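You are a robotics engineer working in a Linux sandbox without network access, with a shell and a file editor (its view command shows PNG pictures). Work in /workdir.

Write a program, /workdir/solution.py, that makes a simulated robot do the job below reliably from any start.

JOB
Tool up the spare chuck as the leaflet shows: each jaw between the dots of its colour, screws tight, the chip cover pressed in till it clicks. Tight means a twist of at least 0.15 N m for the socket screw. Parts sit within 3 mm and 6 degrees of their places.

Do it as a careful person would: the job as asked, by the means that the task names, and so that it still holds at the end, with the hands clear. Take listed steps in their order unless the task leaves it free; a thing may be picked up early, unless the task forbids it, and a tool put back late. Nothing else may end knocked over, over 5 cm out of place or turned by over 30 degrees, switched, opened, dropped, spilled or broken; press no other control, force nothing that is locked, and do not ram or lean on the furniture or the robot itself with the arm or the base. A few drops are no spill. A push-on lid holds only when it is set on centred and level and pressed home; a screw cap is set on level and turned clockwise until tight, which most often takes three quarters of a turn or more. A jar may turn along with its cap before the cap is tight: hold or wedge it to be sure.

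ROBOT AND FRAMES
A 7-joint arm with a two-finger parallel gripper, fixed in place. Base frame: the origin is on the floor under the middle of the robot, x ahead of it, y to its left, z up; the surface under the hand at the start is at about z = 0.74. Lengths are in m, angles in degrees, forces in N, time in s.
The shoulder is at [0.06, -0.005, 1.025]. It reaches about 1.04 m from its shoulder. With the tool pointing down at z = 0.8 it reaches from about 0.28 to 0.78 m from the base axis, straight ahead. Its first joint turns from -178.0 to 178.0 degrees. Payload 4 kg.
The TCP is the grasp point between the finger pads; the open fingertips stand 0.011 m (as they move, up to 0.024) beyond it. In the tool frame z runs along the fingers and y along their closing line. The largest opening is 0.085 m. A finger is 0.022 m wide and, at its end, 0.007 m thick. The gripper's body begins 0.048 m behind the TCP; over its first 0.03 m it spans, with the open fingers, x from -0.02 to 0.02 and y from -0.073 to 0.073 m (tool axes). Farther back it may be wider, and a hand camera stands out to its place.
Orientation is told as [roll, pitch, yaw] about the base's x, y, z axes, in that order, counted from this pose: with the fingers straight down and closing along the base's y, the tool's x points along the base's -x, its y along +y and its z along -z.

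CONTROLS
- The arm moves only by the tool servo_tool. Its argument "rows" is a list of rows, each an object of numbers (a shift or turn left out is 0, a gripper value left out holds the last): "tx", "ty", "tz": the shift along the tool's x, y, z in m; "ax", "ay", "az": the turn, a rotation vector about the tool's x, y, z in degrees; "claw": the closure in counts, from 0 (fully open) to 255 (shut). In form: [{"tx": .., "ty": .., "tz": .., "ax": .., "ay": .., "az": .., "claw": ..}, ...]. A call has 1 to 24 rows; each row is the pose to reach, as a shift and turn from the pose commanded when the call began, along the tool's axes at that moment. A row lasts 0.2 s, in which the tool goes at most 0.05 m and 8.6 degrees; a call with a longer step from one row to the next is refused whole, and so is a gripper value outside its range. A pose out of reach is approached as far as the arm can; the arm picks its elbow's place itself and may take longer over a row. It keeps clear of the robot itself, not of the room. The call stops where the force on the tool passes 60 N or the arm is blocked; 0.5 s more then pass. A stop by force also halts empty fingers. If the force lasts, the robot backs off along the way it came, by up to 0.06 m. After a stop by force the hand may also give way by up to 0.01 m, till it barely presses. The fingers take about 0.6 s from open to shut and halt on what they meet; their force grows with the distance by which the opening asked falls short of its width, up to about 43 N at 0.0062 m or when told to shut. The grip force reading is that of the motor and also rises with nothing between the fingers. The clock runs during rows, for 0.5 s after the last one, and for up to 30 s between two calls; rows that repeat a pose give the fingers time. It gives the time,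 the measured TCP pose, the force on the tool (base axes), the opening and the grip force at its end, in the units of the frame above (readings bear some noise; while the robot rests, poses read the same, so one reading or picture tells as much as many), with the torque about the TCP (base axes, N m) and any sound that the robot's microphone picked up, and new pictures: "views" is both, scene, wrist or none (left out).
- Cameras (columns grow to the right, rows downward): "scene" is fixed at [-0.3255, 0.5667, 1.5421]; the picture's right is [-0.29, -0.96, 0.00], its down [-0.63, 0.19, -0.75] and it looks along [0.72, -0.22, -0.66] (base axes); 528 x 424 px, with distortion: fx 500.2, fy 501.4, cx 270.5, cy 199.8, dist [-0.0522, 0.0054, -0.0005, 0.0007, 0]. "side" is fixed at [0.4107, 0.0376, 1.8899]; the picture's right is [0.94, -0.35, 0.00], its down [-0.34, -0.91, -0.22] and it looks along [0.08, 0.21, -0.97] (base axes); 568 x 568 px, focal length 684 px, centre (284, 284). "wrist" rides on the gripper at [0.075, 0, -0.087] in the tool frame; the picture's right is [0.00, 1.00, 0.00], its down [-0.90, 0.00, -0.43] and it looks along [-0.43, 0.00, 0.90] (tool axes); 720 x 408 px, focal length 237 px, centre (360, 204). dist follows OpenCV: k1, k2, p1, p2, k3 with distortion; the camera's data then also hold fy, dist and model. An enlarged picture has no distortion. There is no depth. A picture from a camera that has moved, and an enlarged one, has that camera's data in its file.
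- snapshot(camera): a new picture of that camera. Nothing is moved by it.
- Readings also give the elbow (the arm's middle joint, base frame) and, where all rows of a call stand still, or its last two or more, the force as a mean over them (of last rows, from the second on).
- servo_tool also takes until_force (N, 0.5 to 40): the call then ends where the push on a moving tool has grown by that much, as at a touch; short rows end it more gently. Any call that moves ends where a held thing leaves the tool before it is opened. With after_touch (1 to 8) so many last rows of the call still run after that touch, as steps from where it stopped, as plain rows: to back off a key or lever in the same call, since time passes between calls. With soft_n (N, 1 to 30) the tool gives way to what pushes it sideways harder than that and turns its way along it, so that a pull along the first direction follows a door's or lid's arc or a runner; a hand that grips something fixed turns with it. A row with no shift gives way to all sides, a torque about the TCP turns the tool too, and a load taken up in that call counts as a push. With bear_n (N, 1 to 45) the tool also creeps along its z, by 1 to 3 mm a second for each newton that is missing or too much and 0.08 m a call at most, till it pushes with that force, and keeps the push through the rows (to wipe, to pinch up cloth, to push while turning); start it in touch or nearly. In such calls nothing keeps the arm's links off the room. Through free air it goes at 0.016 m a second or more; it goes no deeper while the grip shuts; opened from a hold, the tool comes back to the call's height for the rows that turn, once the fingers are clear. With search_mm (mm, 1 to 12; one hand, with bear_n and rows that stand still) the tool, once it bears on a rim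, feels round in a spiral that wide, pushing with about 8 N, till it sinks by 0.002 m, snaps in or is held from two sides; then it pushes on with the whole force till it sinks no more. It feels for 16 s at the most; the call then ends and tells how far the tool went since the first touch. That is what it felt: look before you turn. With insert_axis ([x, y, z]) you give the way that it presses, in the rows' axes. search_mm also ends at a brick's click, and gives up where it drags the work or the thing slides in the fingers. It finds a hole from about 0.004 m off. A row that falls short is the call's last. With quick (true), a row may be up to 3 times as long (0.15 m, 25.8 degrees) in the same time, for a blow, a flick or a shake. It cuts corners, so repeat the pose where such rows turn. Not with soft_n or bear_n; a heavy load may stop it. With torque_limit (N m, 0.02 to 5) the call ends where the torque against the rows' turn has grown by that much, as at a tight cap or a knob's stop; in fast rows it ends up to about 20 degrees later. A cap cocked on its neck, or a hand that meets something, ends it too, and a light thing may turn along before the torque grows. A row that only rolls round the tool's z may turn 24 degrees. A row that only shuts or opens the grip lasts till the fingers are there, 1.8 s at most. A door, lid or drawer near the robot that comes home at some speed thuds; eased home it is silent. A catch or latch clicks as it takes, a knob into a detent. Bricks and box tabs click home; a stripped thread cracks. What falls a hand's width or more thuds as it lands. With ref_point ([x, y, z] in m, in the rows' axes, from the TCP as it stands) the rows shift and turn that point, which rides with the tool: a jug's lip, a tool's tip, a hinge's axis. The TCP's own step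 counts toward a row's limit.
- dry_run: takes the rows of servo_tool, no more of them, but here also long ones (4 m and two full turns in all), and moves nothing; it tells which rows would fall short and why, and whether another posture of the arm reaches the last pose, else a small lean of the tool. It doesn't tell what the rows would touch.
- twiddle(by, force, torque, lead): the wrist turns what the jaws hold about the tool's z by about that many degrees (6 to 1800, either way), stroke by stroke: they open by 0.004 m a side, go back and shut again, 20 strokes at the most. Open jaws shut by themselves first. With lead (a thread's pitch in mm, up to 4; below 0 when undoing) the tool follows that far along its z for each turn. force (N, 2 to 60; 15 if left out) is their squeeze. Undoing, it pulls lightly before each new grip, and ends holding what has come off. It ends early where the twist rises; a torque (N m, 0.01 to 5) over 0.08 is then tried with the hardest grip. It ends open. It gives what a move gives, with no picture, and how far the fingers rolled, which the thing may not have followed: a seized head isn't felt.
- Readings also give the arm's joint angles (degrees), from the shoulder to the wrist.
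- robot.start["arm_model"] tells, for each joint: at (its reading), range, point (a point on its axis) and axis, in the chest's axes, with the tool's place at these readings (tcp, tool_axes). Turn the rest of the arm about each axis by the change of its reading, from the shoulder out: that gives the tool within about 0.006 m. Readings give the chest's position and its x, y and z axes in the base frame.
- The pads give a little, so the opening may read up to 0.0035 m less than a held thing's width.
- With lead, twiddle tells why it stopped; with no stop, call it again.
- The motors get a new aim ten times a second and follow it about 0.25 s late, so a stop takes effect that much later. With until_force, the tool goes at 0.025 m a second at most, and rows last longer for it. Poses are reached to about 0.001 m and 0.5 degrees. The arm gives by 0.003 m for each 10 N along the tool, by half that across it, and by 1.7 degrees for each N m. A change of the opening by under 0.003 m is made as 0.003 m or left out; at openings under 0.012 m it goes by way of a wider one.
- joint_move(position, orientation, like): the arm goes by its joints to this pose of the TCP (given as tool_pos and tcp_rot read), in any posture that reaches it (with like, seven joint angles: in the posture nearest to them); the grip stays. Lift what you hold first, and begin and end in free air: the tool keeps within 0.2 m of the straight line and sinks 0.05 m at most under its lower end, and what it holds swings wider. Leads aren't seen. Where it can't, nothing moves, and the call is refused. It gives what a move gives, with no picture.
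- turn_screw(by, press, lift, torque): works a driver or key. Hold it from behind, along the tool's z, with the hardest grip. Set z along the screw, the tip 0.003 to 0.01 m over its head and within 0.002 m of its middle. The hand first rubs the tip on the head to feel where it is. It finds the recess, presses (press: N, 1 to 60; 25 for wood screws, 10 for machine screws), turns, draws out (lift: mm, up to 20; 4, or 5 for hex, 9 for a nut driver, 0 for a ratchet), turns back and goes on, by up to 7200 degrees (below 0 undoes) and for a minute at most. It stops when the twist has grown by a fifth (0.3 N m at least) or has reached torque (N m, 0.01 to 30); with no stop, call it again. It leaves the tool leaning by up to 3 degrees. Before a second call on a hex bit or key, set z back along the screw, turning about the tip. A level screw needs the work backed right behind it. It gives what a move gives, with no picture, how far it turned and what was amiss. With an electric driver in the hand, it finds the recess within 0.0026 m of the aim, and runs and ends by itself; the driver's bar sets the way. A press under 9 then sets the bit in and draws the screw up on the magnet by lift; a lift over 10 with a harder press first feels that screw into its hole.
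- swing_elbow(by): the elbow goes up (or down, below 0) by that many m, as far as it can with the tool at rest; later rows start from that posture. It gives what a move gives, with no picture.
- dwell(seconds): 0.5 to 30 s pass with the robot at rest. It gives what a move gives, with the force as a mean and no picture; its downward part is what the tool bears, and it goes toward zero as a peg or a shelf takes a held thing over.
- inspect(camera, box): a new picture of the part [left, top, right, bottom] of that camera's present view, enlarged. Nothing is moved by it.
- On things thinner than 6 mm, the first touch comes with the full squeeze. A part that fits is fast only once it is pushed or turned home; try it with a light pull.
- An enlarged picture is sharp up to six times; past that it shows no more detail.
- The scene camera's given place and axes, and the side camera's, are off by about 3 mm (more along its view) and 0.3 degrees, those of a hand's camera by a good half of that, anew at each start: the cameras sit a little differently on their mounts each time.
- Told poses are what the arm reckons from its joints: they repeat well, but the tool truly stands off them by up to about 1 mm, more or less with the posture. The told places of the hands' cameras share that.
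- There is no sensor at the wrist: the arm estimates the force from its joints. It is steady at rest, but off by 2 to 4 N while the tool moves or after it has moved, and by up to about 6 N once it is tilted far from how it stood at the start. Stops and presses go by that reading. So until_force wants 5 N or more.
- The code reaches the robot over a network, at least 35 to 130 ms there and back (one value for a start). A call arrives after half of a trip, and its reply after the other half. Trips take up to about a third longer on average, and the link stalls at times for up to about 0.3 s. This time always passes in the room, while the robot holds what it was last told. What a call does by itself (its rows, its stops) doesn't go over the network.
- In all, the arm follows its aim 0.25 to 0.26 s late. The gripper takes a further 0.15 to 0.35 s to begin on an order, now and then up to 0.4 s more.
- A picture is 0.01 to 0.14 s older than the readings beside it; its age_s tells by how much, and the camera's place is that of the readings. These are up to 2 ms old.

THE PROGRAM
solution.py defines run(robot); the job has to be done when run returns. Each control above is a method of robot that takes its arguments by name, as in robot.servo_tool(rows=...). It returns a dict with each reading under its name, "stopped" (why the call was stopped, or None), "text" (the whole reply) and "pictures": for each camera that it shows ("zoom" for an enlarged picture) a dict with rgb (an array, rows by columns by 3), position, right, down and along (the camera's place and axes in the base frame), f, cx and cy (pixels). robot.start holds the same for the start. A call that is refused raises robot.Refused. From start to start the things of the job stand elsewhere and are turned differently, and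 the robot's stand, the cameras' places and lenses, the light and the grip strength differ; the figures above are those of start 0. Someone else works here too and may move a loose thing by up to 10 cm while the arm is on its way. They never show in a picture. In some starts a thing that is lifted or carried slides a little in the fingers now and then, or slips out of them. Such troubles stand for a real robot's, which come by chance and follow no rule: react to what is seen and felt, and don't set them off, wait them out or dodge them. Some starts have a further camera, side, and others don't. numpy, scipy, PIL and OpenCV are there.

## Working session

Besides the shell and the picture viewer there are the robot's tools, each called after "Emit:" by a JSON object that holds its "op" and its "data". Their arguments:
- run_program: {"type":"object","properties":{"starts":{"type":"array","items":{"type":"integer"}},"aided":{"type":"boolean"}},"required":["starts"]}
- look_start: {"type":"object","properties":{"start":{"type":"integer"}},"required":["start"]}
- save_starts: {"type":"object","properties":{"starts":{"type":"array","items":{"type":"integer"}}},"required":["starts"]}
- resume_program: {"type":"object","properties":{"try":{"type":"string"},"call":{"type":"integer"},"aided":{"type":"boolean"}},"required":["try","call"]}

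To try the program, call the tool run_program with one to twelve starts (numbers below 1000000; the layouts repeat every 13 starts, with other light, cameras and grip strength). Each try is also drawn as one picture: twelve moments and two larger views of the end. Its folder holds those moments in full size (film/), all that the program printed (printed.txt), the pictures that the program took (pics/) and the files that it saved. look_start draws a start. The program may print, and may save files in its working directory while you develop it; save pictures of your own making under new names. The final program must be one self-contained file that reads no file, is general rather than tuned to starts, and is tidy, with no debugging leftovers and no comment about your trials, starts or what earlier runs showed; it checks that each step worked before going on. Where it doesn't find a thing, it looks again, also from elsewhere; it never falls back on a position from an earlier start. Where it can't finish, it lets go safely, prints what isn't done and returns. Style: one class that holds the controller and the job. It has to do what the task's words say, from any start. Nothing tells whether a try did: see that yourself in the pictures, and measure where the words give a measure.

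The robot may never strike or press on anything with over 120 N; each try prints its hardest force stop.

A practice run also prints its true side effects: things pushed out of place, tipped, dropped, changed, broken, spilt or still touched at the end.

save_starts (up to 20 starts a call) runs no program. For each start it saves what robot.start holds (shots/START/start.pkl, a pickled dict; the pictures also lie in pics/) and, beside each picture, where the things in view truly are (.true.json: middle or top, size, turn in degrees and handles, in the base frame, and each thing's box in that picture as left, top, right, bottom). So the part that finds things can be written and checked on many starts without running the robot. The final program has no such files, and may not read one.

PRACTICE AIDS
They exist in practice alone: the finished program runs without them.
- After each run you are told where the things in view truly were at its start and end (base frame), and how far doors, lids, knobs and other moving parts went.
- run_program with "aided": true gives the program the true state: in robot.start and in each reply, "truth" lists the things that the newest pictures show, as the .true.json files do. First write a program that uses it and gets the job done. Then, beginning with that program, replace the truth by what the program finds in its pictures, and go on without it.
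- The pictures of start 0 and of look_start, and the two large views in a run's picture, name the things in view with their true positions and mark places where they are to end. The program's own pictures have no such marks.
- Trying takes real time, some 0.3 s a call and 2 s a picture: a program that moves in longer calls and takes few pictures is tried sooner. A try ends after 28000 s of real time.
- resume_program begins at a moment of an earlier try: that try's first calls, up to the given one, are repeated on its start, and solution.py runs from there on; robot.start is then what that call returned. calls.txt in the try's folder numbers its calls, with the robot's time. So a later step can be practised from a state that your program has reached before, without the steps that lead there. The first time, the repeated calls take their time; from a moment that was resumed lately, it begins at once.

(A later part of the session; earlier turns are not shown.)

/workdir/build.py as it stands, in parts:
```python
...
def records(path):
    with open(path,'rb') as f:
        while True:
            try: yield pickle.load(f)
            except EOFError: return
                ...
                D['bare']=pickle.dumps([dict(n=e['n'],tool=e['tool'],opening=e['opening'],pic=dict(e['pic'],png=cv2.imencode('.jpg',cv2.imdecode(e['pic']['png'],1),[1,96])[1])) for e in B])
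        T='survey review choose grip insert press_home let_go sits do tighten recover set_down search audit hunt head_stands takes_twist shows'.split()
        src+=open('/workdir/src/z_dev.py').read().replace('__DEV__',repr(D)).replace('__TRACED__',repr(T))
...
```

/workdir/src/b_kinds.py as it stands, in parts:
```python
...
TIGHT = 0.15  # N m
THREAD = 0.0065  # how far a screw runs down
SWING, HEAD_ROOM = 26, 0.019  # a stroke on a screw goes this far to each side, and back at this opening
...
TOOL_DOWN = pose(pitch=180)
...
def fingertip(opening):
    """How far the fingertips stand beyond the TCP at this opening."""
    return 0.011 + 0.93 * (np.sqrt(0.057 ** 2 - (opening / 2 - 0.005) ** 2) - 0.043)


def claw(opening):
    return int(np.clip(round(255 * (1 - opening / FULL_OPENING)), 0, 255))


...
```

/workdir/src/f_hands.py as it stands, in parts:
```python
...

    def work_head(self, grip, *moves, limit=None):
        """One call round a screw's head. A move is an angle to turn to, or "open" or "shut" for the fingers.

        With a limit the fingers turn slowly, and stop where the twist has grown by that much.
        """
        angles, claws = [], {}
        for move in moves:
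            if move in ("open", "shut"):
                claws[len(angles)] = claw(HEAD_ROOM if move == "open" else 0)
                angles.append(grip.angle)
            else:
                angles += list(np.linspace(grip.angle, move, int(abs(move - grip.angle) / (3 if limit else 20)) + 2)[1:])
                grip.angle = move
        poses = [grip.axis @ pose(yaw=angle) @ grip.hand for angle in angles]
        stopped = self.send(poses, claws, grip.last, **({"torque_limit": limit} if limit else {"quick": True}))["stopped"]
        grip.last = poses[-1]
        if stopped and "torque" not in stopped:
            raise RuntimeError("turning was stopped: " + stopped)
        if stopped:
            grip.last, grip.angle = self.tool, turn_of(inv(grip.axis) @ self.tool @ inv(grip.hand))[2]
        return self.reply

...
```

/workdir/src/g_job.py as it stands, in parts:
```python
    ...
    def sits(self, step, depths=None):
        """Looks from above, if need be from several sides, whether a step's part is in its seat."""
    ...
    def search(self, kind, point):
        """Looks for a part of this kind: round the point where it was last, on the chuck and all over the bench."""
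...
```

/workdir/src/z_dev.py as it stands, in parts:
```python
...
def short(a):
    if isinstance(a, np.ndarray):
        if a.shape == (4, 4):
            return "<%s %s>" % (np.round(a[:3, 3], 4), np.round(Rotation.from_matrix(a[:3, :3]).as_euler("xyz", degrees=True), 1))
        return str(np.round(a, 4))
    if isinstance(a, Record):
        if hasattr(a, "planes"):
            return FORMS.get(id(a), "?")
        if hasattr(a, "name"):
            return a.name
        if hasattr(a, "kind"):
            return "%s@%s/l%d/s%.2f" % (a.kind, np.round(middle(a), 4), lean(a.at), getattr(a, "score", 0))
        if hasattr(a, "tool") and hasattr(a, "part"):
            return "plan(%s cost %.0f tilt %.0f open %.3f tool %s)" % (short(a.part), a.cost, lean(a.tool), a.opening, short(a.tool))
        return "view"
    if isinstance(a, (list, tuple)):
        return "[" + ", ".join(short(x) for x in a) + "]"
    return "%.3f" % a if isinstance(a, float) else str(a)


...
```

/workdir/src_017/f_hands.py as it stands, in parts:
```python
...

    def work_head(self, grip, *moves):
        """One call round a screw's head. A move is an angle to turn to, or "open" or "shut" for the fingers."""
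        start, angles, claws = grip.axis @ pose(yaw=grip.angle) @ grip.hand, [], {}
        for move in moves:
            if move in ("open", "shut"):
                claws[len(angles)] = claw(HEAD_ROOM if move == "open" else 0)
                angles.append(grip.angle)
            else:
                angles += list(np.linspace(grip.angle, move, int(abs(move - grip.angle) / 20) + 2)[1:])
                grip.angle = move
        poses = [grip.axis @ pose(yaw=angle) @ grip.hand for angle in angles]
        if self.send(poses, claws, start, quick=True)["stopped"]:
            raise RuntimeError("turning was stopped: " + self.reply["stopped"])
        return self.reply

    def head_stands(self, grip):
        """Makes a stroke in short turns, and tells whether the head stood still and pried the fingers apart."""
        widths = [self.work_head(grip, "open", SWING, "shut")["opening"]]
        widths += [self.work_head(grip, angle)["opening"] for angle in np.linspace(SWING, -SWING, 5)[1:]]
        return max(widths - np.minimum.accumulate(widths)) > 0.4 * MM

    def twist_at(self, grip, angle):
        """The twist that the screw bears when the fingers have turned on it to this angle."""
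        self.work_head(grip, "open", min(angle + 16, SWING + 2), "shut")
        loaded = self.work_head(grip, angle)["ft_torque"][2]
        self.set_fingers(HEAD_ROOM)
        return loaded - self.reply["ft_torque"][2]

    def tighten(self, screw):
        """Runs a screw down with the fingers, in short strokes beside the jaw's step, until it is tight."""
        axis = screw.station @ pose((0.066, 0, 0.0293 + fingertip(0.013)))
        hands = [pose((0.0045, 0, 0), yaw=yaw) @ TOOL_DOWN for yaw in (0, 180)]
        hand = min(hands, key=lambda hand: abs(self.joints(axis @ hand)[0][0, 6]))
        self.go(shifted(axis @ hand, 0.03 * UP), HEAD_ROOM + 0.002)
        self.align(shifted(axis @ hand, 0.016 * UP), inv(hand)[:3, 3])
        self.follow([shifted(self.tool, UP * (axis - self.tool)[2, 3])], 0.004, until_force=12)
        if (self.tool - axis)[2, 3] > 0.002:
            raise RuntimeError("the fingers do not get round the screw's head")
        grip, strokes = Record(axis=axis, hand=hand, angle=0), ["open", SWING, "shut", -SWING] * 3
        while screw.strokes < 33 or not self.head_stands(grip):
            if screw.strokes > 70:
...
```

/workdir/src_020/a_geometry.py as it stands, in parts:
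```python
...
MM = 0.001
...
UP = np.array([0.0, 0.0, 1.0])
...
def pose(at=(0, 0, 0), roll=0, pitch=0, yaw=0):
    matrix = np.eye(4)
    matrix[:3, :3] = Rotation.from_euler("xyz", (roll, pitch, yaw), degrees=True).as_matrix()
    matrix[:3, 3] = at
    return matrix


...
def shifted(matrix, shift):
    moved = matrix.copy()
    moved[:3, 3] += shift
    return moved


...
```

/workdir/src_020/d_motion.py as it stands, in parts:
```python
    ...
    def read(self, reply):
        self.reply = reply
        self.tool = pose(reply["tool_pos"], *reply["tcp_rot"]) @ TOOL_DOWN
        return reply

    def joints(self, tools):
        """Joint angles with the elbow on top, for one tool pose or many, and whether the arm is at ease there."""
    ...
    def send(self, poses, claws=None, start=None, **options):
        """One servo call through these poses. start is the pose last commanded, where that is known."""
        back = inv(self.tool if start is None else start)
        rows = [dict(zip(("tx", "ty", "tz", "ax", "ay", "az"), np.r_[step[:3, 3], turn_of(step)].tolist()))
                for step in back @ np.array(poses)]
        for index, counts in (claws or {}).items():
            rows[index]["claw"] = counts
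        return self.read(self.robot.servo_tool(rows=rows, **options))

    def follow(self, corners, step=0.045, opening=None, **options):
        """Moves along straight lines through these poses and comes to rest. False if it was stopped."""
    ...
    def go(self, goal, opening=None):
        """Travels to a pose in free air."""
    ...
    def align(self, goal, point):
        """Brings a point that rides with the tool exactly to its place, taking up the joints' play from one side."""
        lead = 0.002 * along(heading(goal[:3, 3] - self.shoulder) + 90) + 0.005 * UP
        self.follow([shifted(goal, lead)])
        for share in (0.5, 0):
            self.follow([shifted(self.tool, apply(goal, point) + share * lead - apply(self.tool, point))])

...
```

```bash
cd /workdir
python3 - <<'EOF'
s=open('/workdir/src/f_hands.py').read()
a=s.index('    def work_head')
s=s[:a]+'''    def work_head(self, grip, *moves):
        """One call round a screw's head. A move is an angle to turn to, or "open" or "shut" for the fingers."""
        angles, claws = [], {}
        for move in moves:
            if move in ("open", "shut"):
                claws[len(angles)] = claw(HEAD_ROOM if move == "open" else 0)
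                angles.append(grip.angle)
            else:
                angles += list(np.linspace(grip.angle, move, int(abs(move - grip.angle) / 20) + 2)[1:])
                grip.angle = move
        poses = [grip.axis @ pose(yaw=angle) @ grip.hand for angle in angles]
        start, grip.last = grip.last if self.reply["grip_force"] > 10 else None, poses[-1]
        if self.send(poses, claws, start, quick=True)["stopped"]:
            raise RuntimeError("turning was stopped: " + self.reply["stopped"])
        return self.reply["ft_torque"][2]

    def twist(self, grip):
        """The most twist that a screw's head meets in a stroke; a mean over several, as the reading is rough."""
        twists = []
        for _ in range(6):
            idle = self.work_head(grip, "open", SWING)
            stroke = [self.work_head(grip, "shut", SWING / 2)]
            stroke += [self.work_head(grip, share * SWING) for share in (0, -0.5, -1)]
            twists.append(np.array(stroke) - idle)
        return np.mean(twists, 0).max()

    def tighten(self, screw):
        """Runs a screw down with the fingers, in short strokes beside the jaw's step, until it is tight."""
        axis = screw.station @ pose((0.066, 0, 0.0293 + fingertip(0.013)))
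        hands = [pose((0.0045, 0, 0), yaw=yaw) @ TOOL_DOWN for yaw in (0, 180)]
        hand = min(hands, key=lambda hand: abs(self.joints(axis @ hand)[0][0, 6]))
        self.go(shifted(axis @ hand, 0.03 * UP), HEAD_ROOM + 0.002)
        self.align(shifted(axis @ hand, 0.016 * UP), inv(hand)[:3, 3])
        self.follow([shifted(self.tool, UP * (axis - self.tool)[2, 3])], 0.004, until_force=12)
        if (self.tool - axis)[2, 3] > 0.002:
            raise RuntimeError("the fingers do not get round the screw's head")
        grip = Record(axis=axis, hand=hand, angle=0, last=None)
        for _ in range(13):
            self.work_head(grip, *["open", SWING, "shut", -SWING] * 3)
        grip.axis = shifted(axis, 1.2 * MM * UP)  # higher up, the head gives the fingers more purchase
        if not any(self.twist(grip) >= TIGHT for _ in range(5)):
            raise RuntimeError("the screw turns without getting tight")
        self.work_head(grip, "open", 0)
        self.follow([shifted(self.tool, 0.035 * UP)], 0.015)
        if not self.sits(screw, [THREAD]):
            raise RuntimeError("the screw's head does not lie on the jaw")
'''
open('/workdir/src/f_hands.py','w').write(s)
EOF
sed -i 's/head_stands takes_twist/twist/' build.py; sed -i 's/"%.3f" % a if isinstance(a, float)/"%.3f" % a if isinstance(a, (float, np.floating))/' src/z_dev.py
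cat > c2.py <<'EOF'
screw = next(s for s in job.steps if not s.done)
screw.placed = True
real = job.twist
def more(grip, real=real, job=job):
    return min(real(grip) for _ in range(4))
job.twist = more
try:
    job.tighten(screw)
except RuntimeError as e:
    print(e)
EOF
python3 build.py dev codefile=c2.py state=runs/020_start211:192
```

```text
1664 lines
```

Emit:
{"op": "resume_program", "data": {"try": "020_start211", "call": 192, "aided": true}}

```text
start 211: the program ran to its end; ended at 648 s after 262 calls; force stops 0; side effects: none; picture: runs/025_start211/film.png
truly, at the start (base frame, m): jaw key middle [0.506, 0.49, 0.748], turned 124.0 degrees; top jaw middle [0.282, 0.429, 0.758], turned 65.0 degrees; stop post middle [0.687, -0.012, 0.765], turned 11.0 degrees; jaw key middle [0.334, 0.458, 0.748], turned 116.0 degrees; top jaw middle [0.27, 0.502, 0.758], turned 39.0 degrees; stop post middle [0.578, 0.046, 0.765], turned -7.0 degrees; jaw key middle [0.323, 0.307, 0.748], turned -28.0 degrees; top jaw middle [0.199, 0.543, 0.758], turned -102.0 degrees; stop post middle [0.595, -0.033, 0.765], turned 122.0 degrees; socket screw middle [0.449, 0.189, 0.745], turned 82.0 degrees; socket screw middle [0.607, 0.112, 0.762], turned -51.0 degrees; socket screw middle [0.64, 0.071, 0.762], turned -51.0 degrees; chip cover middle [0.436, 0.528, 0.755], turned -46.0 degrees; chuck parts holder middle [0.63, 0.131, 0.75], turned -51.0 degrees; t-handle hex key middle [0.73, 0.323, 0.803], turned -43.0 degrees
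truly, at the end (base frame, m): top jaw middle [0.54, 0.398, 0.838], turned 45.0 degrees; stop post middle [0.687, -0.012, 0.765], turned 11.0 degrees; top jaw middle [0.451, 0.374, 0.838], turned 165.0 degrees; stop post middle [0.578, 0.046, 0.765], turned -7.0 degrees; top jaw middle [0.516, 0.309, 0.838], turned -75.0 degrees; stop post middle [0.595, -0.033, 0.765], turned 122.0 degrees; socket screw middle [0.449, 0.189, 0.745], turned 82.0 degrees; socket screw middle [0.549, 0.407, 0.829], turned 172.0 degrees; socket screw middle [0.64, 0.071, 0.762], turned -51.0 degrees; chip cover middle [0.502, 0.361, 0.817], turned -61.0 degrees; t-handle hex key middle [0.73, 0.323, 0.803], turned -43.0 degrees; hex key holder middle [0.73, 0.323, 0.76], turned -43.0 degrees; leaflet middle [0.613, 0.646, 0.873], turned -62.0 degrees; chuck parts holder middle [0.63, 0.131, 0.75], turned -51.0 degrees
^^^^^^^^^^^^^^^^^^^^^^^^^^^^^^^^^^^^
  File "solution.py", line 1558, in picture
    pickle.dump(dict(n=view.n, pic=small, tool=self.tool, opening=self.reply["opening"], mount=self.mount, truth=self.robot.truth,
    ~~~~~~~~~~~^^^^^^^^^^^^^^^^^^^^^^^^^^^^^^^^^^^^^^^^^^^^^^^^^^^^^^^^^^^^^^^^^^^^^^^^^^^^^^^^^^^^^^^^^^^^^^^^^^^^^^^^^^^^^^^^^^^
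                     who=[fr.name for fr in traceback.extract_stack() if fr.name != "outer"][-6:-1], state=self.state()), f)
                     ^^^^^^^^^^^^^^^^^^^^^^^^^^^^^^^^^^^^^^^^^^^^^^^^^^^^^^^^^^^^^^^^^^^^^^^^^^^^^^^^^^^^^^^^^^^^^^^^^^^^^^^
_pickle.PicklingError: Can't pickle <function more at 0x7f48174e39c0>: import of module '<run_path>' failed
```

```bash
cd /workdir; grep -v '> twist' runs/025_start211/out.txt | cut -c1-150; grep "rows': 4, 'quick" runs/025_start211/trace.txt | sed -e "s/servo_tool //; s/'//g; s/  */ /g" | cut -c1-170 | awk 'NR%3==1'
```

```text
 192    0.0  > tighten screw (red)
 240  410.1    < twist 0.158 cpu 0.1
 270  442.5    < twist 0.148 cpu 0.1
 300  473.9    < twist 0.220 cpu 0.1
 330  506.6    < twist 0.207 cpu 0.1
 360  540.6    < twist 0.230 cpu 0.1
 390  574.0    < twist 0.165 cpu 0.1
 420  609.4    < twist 0.175 cpu 0.1
 450  643.4    < twist 0.182 cpu 0.1
 452  646.4    > sits screw (red) [0.006]
 454  648.1    ! FAIL sits PicklingError("Can't pickle <function more at 0x7f48174e39c0>: import of module '<run_path>' failed")
 454  648.1  ! FAIL tighten PicklingError("Can't pickle <function more at 0x7f48174e39c0>: import of module '<run_path>' failed")
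Traceback (most recent call last):
  File "solution.py", line 1657, in run
    exec(DEV.get("code", "job.work()"), dict(globals(), job=job))
    ~~~~^^^^^^^^^^^^^^^^^^^^^^^^^^^^^^^^^^^^^^^^^^^^^^^^^^^^^^^^^
  File "<string>", line 8, in <module>
  File "solution.py", line 1633, in outer
    r = inner(self, *a, **k)
  File "solution.py", line 1338, in tighten
    if not self.sits(screw, [THREAD]):
           ~~~~~~~~~^^^^^^^^^^^^^^^^^
  File "solution.py", line 1633, in outer
    r = inner(self, *a, **k)
  File "solution.py", line 1370, in sits
    if self.shows(step, [self.look(middle(step), 0.7 * step.form.radius + 0.018)], depths):
                         ~~~~~~~~~^^^^^^^^^^^^^^^^^^^^^^^^^^^^^^^^^^^^^^^^^^^^^^
  File "solution.py", line 845, in look
    return self.picture(np.r_[centre - half, centre + half])
           ~~~~~~~~~~~~^^^^^^^^^^^^^^^^^^^^^^^^^^^^^^^^^^^^^
  File "solution.py", line 1558, in picture
    pickle.dump(dict(n=view.n, pic=small, tool=self.tool, opening=self.reply["opening"], mount=self.mount, truth=self.robot.truth,
    ~~~~~~~~~~~^^^^^^^^^^^^^^^^^^^^^^^^^^^^^^^^^^^^^^^^^^^^^^^^^^^^^^^^^^^^^^^^^^^^^^^^^^^^^^^^^^^^^^^^^^^^^^^^^^^^^^^^^^^^^^^^^^^
_pickle.PicklingError: Can't pickle <function more at 0x7f48174e39c0>: import of module '<run_path>' failed
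211 {rows: 4, quick: True} t 378.2 [0.5498 0.4121 0.8663] [ -0.1 0.3 -108.9] F [0.6, -0.5, -2.0] Tz -0.04 op 0.0192 g 0.1 q [40 54 0 54 0 72 31]
226 {rows: 4, quick: True} t 396.0 [0.5497 0.4117 0.8656] [ 0.5 0.1 -108.6] F [0.7, 1.8, -0.2] Tz -0.15 op 0.0192 g 0.1 q [ 26 60 -41 53 36 77 13]
241 {rows: 4, quick: True} t 411.9 [0.5508 0.4106 0.8658] [ -0.2 0.1 -109.1] F [0.3, 0.4, 0.2] Tz -0.03 op 0.0192 g 0.1 q [ 25 60 -40 53 35 77 14]
256 {rows: 4, quick: True} t 428.6 [0.5501 0.4119 0.8666] [ 0.1 -0.1 -108.8] F [1.0, 0.5, -0.5] Tz 0.01 op 0.0192 g 0.0 q [ 26 59 -39 52 34 77 14]
271 {rows: 4, quick: True} t 444.1 [0.551 0.4114 0.8655] [ 0.1 0. -109. ] F [1.0, 2.4, -1.9] Tz -0.04 op 0.0192 g 0.1 q [ 26 59 -38 53 33 77 14]
286 {rows: 4, quick: True} t 459.7 [0.5502 0.4122 0.8652] [ -0.2 0. -109. ] F [3.2, 1.3, 0.9] Tz -0.04 op 0.0192 g 0.1 q [ 26 60 -40 52 34 77 14]
301 {rows: 4, quick: True} t 475.7 [0.5508 0.4114 0.8654] [ 0. 0.1 -109. ] F [1.2, 0.6, -1.7] Tz -0.18 op 0.0188 g 0.0 q [ 26 59 -38 53 33 76 15]
316 {rows: 4, quick: True} t 492.6 [0.5501 0.4119 0.8653] [ -0.1 0.1 -109.1] F [0.8, 0.8, -1.0] Tz -0.01 op 0.0188 g 0.2 q [ 26 60 -40 53 34 77 14]
331 {rows: 4, quick: True} t 508.5 [0.5491 0.4111 0.8646] [ -0.1 -0.2 -108.9] F [1.7, -1.2, -1.5] Tz -0.08 op 0.0188 g 0.0 q [ 26 60 -39 53 34 77 14]
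346 {rows: 4, quick: True} t 526.1 [0.5508 0.4108 0.8662] [ -0.2 0.1 -108.8] F [2.1, -0.4, 0.3] Tz -0.06 op 0.0188 g 0.1 q [ 26 60 -39 53 34 77 14]
361 {rows: 4, quick: True} t 542.6 [0.5498 0.4108 0.8658] [ 0.2 0. -109.4] F [1.0, -0.3, -0.4] Tz -0.1 op 0.0188 g 0.0 q [ 25 60 -41 53 35 77 13]
376 {rows: 4, quick: True} t 559.5 [0.55 0.4118 0.8656] [ 0.4 0.1 -108.5] F [0.4, 1.9, -1.3] Tz -0.05 op 0.0188 g 0.0 q [ 25 60 -43 53 37 78 13]
391 {rows: 4, quick: True} t 575.8 [0.5498 0.4118 0.8658] [ 0.2 0.1 -109.1] F [0.9, 0.1, -0.3] Tz -0.03 op 0.0188 g 0.0 q [ 26 60 -40 53 35 77 13]
406 {rows: 4, quick: True} t 594.0 [0.5504 0.411 0.8654] [ 0.1 -0.1 -109.1] F [0.5, 0.4, -1.9] Tz -0.11 op 0.0188 g 0.0 q [ 26 59 -38 53 33 77 14]
421 {rows: 4, quick: True} t 611.4 [0.5505 0.4108 0.8653] [ 0. -0.1 -109.2] F [2.8, 0.6, -0.6] Tz -0.08 op 0.0188 g 0.1 q [ 26 59 -38 53 33 77 14]
436 {rows: 4, quick: True} t 628.9 [0.5491 0.4121 0.8659] [ -0.3 0.2 -109. ] F [0.7, 0.8, -1.8] Tz -0.07 op 0.0188 g 0.1 q [ 25 60 -40 53 35 77 14]
```

```bash
cd /workdir && cat > sl.py <<'EOF'
import sys,glob,re,numpy as np
from build import records
for d in sorted(sum((glob.glob(f'/workdir/runs/{a}*') for a in sys.argv[1:]),[])):
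    try: O=open(d+'/out.txt').read().split('\n')
    except: continue
    T={int(l.split()[0]):l for l in open(d+'/trace.txt')}
    V=None; last=None
    for i,l in enumerate(O):
        if '< grip' in l: last=l
        if '> grip' in l: g=l
        if 'FAIL do' in l and 'slipped' in l:
            n=int(l.split()[0])
            if V is None: V=[(e['n'],e['truth'],e['state']['chuck']) for e in records(d+'/views.pkl')]
            pos=np.array(re.search(r't [\d.]+ \[([^\]]*)\]',T[n]).group(1).split(),float)
            kind=re.search(r'plan\(([a-z ]+)@\[([^\]]*)\]',g); p0=np.array(kind.group(2).split(),float)
            before=[t for m,tr,c in V if m<n for t in tr]; c=[c for m,tr,c in V if m<n][-1][:3,3]
            new=[t for m,tr,_ in V if n<m<n+40 for t in tr if kind.group(1).split()[-1] in t['name'] and 'hex' not in t['name'] and not any(b['name']==t['name'] and np.allclose(b['centre'],t['centre'],atol=.002) for b in before)]
            t=new[0] if new else None
            print(d[-12:],n,kind.group(1),'dt %.1f'%(float(l.split()[1])-float(g.split()[1])),'from pick %.2f chuck %.2f z %.2f'%(np.linalg.norm((pos-p0)[:2]),np.linalg.norm((pos-c)[:2]),pos[2]),'->',t and (t['centre'],t.get('tilt'),'r %.3f'%np.linalg.norm((np.array(t['centre'])-c)[:2])))
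EOF
python3 sl.py 013 017 020
```

```text
s/017_start0 64 jaw key dt 11.3 from pick 0.14 chuck 0.06 z 0.89 -> ([0.352, 0.357, 0.748], 0, 'r 0.150')
/017_start10 81 jaw key dt 8.7 from pick 0.00 chuck 0.33 z 0.81 -> ([0.336, 0.285, 0.746], 90, 'r 0.314')
/017_start11 156 yellow jaw dt 13.3 from pick 0.05 chuck 0.27 z 0.92 -> ([0.285, 0.483, 0.758], 0, 'r 0.298')
/017_start11 380 screw dt 9.0 from pick 0.03 chuck 0.22 z 0.80 -> ([0.463, 0.134, 0.745], 82, 'r 0.205')
/017_start12 97 jaw key dt 10.6 from pick 0.06 chuck 0.30 z 0.89 -> ([0.289, 0.239, 0.748], 0, 'r 0.324')
/017_start12 177 yellow jaw dt 10.5 from pick 0.07 chuck 0.31 z 0.84 -> ([0.309, 0.259, 0.758], 0, 'r 0.309')
/017_start12 1096 stop post dt 10.3 from pick 0.03 chuck 0.16 z 0.91 -> ([0.761, 0.048, 0.748], 90, 'r 0.204')
s/017_start4 57 chip cover dt 10.1 from pick 0.00 chuck 0.29 z 0.89 -> ([0.548, 0.092, 0.755], 0, 'r 0.295')
s/017_start4 146 jaw key dt 10.7 from pick 0.07 chuck 0.26 z 0.89 -> ([0.385, 0.068, 0.748], 0, 'r 0.296')
s/017_start8 183 blue jaw dt 11.3 from pick 0.01 chuck 0.20 z 0.89 -> ([0.651, 0.031, 0.755], 90, 'r 0.231')
020_start202 154 yellow jaw dt 10.5 from pick 0.01 chuck 0.30 z 0.81 -> ([0.656, 0.168, 0.865], 0, 'r 0.053')
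020_start205 83 jaw key dt 8.8 from pick 0.00 chuck 0.33 z 0.81 -> ([0.31, 0.306, 0.746], 90, 'r 0.345')
020_start205 361 screw dt 23.9 from pick 0.25 chuck 0.09 z 0.87 -> ([0.58, 0.236, 0.836], 0, 'r 0.066')
020_start205 446 stop post dt 10.7 from pick 0.00 chuck 0.33 z 0.92 -> ([0.711, -0.083, 0.748], 90, 'r 0.310')
020_start206 38 chip cover dt 8.5 from pick 0.00 chuck 0.24 z 0.82 -> ([0.541, 0.565, 0.755], 0, 'r 0.240')
020_start207 136 red jaw dt 9.2 from pick 0.01 chuck 0.22 z 0.81 -> ([0.392, 0.209, 0.758], 0, 'r 0.218')
020_start210 58 jaw key dt 9.0 from pick 0.00 chuck 0.17 z 0.81 -> ([0.413, 0.599, 0.75], 90, 'r 0.176')
020_start210 136 jaw key dt 10.8 from pick 0.00 chuck 0.14 z 0.89 -> ([0.322, 0.441, 0.846], 0, 'r 0.040')
020_start210 521 stop post dt 10.6 from pick 0.00 chuck 0.11 z 0.93 -> ([0.492, 0.552, 0.748], 90, 'r 0.179')
```

```bash
cd /workdir && python3 build.py dev && cat fails.py && du -sh runs && df -h /workdir | tail -1
```

```text
1664 lines
import sys,glob,re
for d in sorted(glob.glob(f'/workdir/runs/{sys.argv[1]}*'),key=lambda d:int(d.split('start')[1].split('_')[0])):
    try: L=open(d+'/out.txt').read().split('\n')
    except FileNotFoundError: continue
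    out=[]; last=None
    for l in L:
        if l[:4].strip().isdigit(): last=l[:4].strip()
        elif l and not l.startswith((' ','Trace')):
            if out and out[-1][1]==l[:90]: out[-1][0]+=','+last
            else: out.append([last,l[:90]])
    T=open(d+'/trace.txt').read()
    print(d.split('/')[-1],'searches',[l.split()[0] for l in T.split('\n') if 'search_mm' in l])
    for n,l in out: print('    ',n,l)
5.5G	runs
/dev/vda        252G  7.1G   75G   9% /
```

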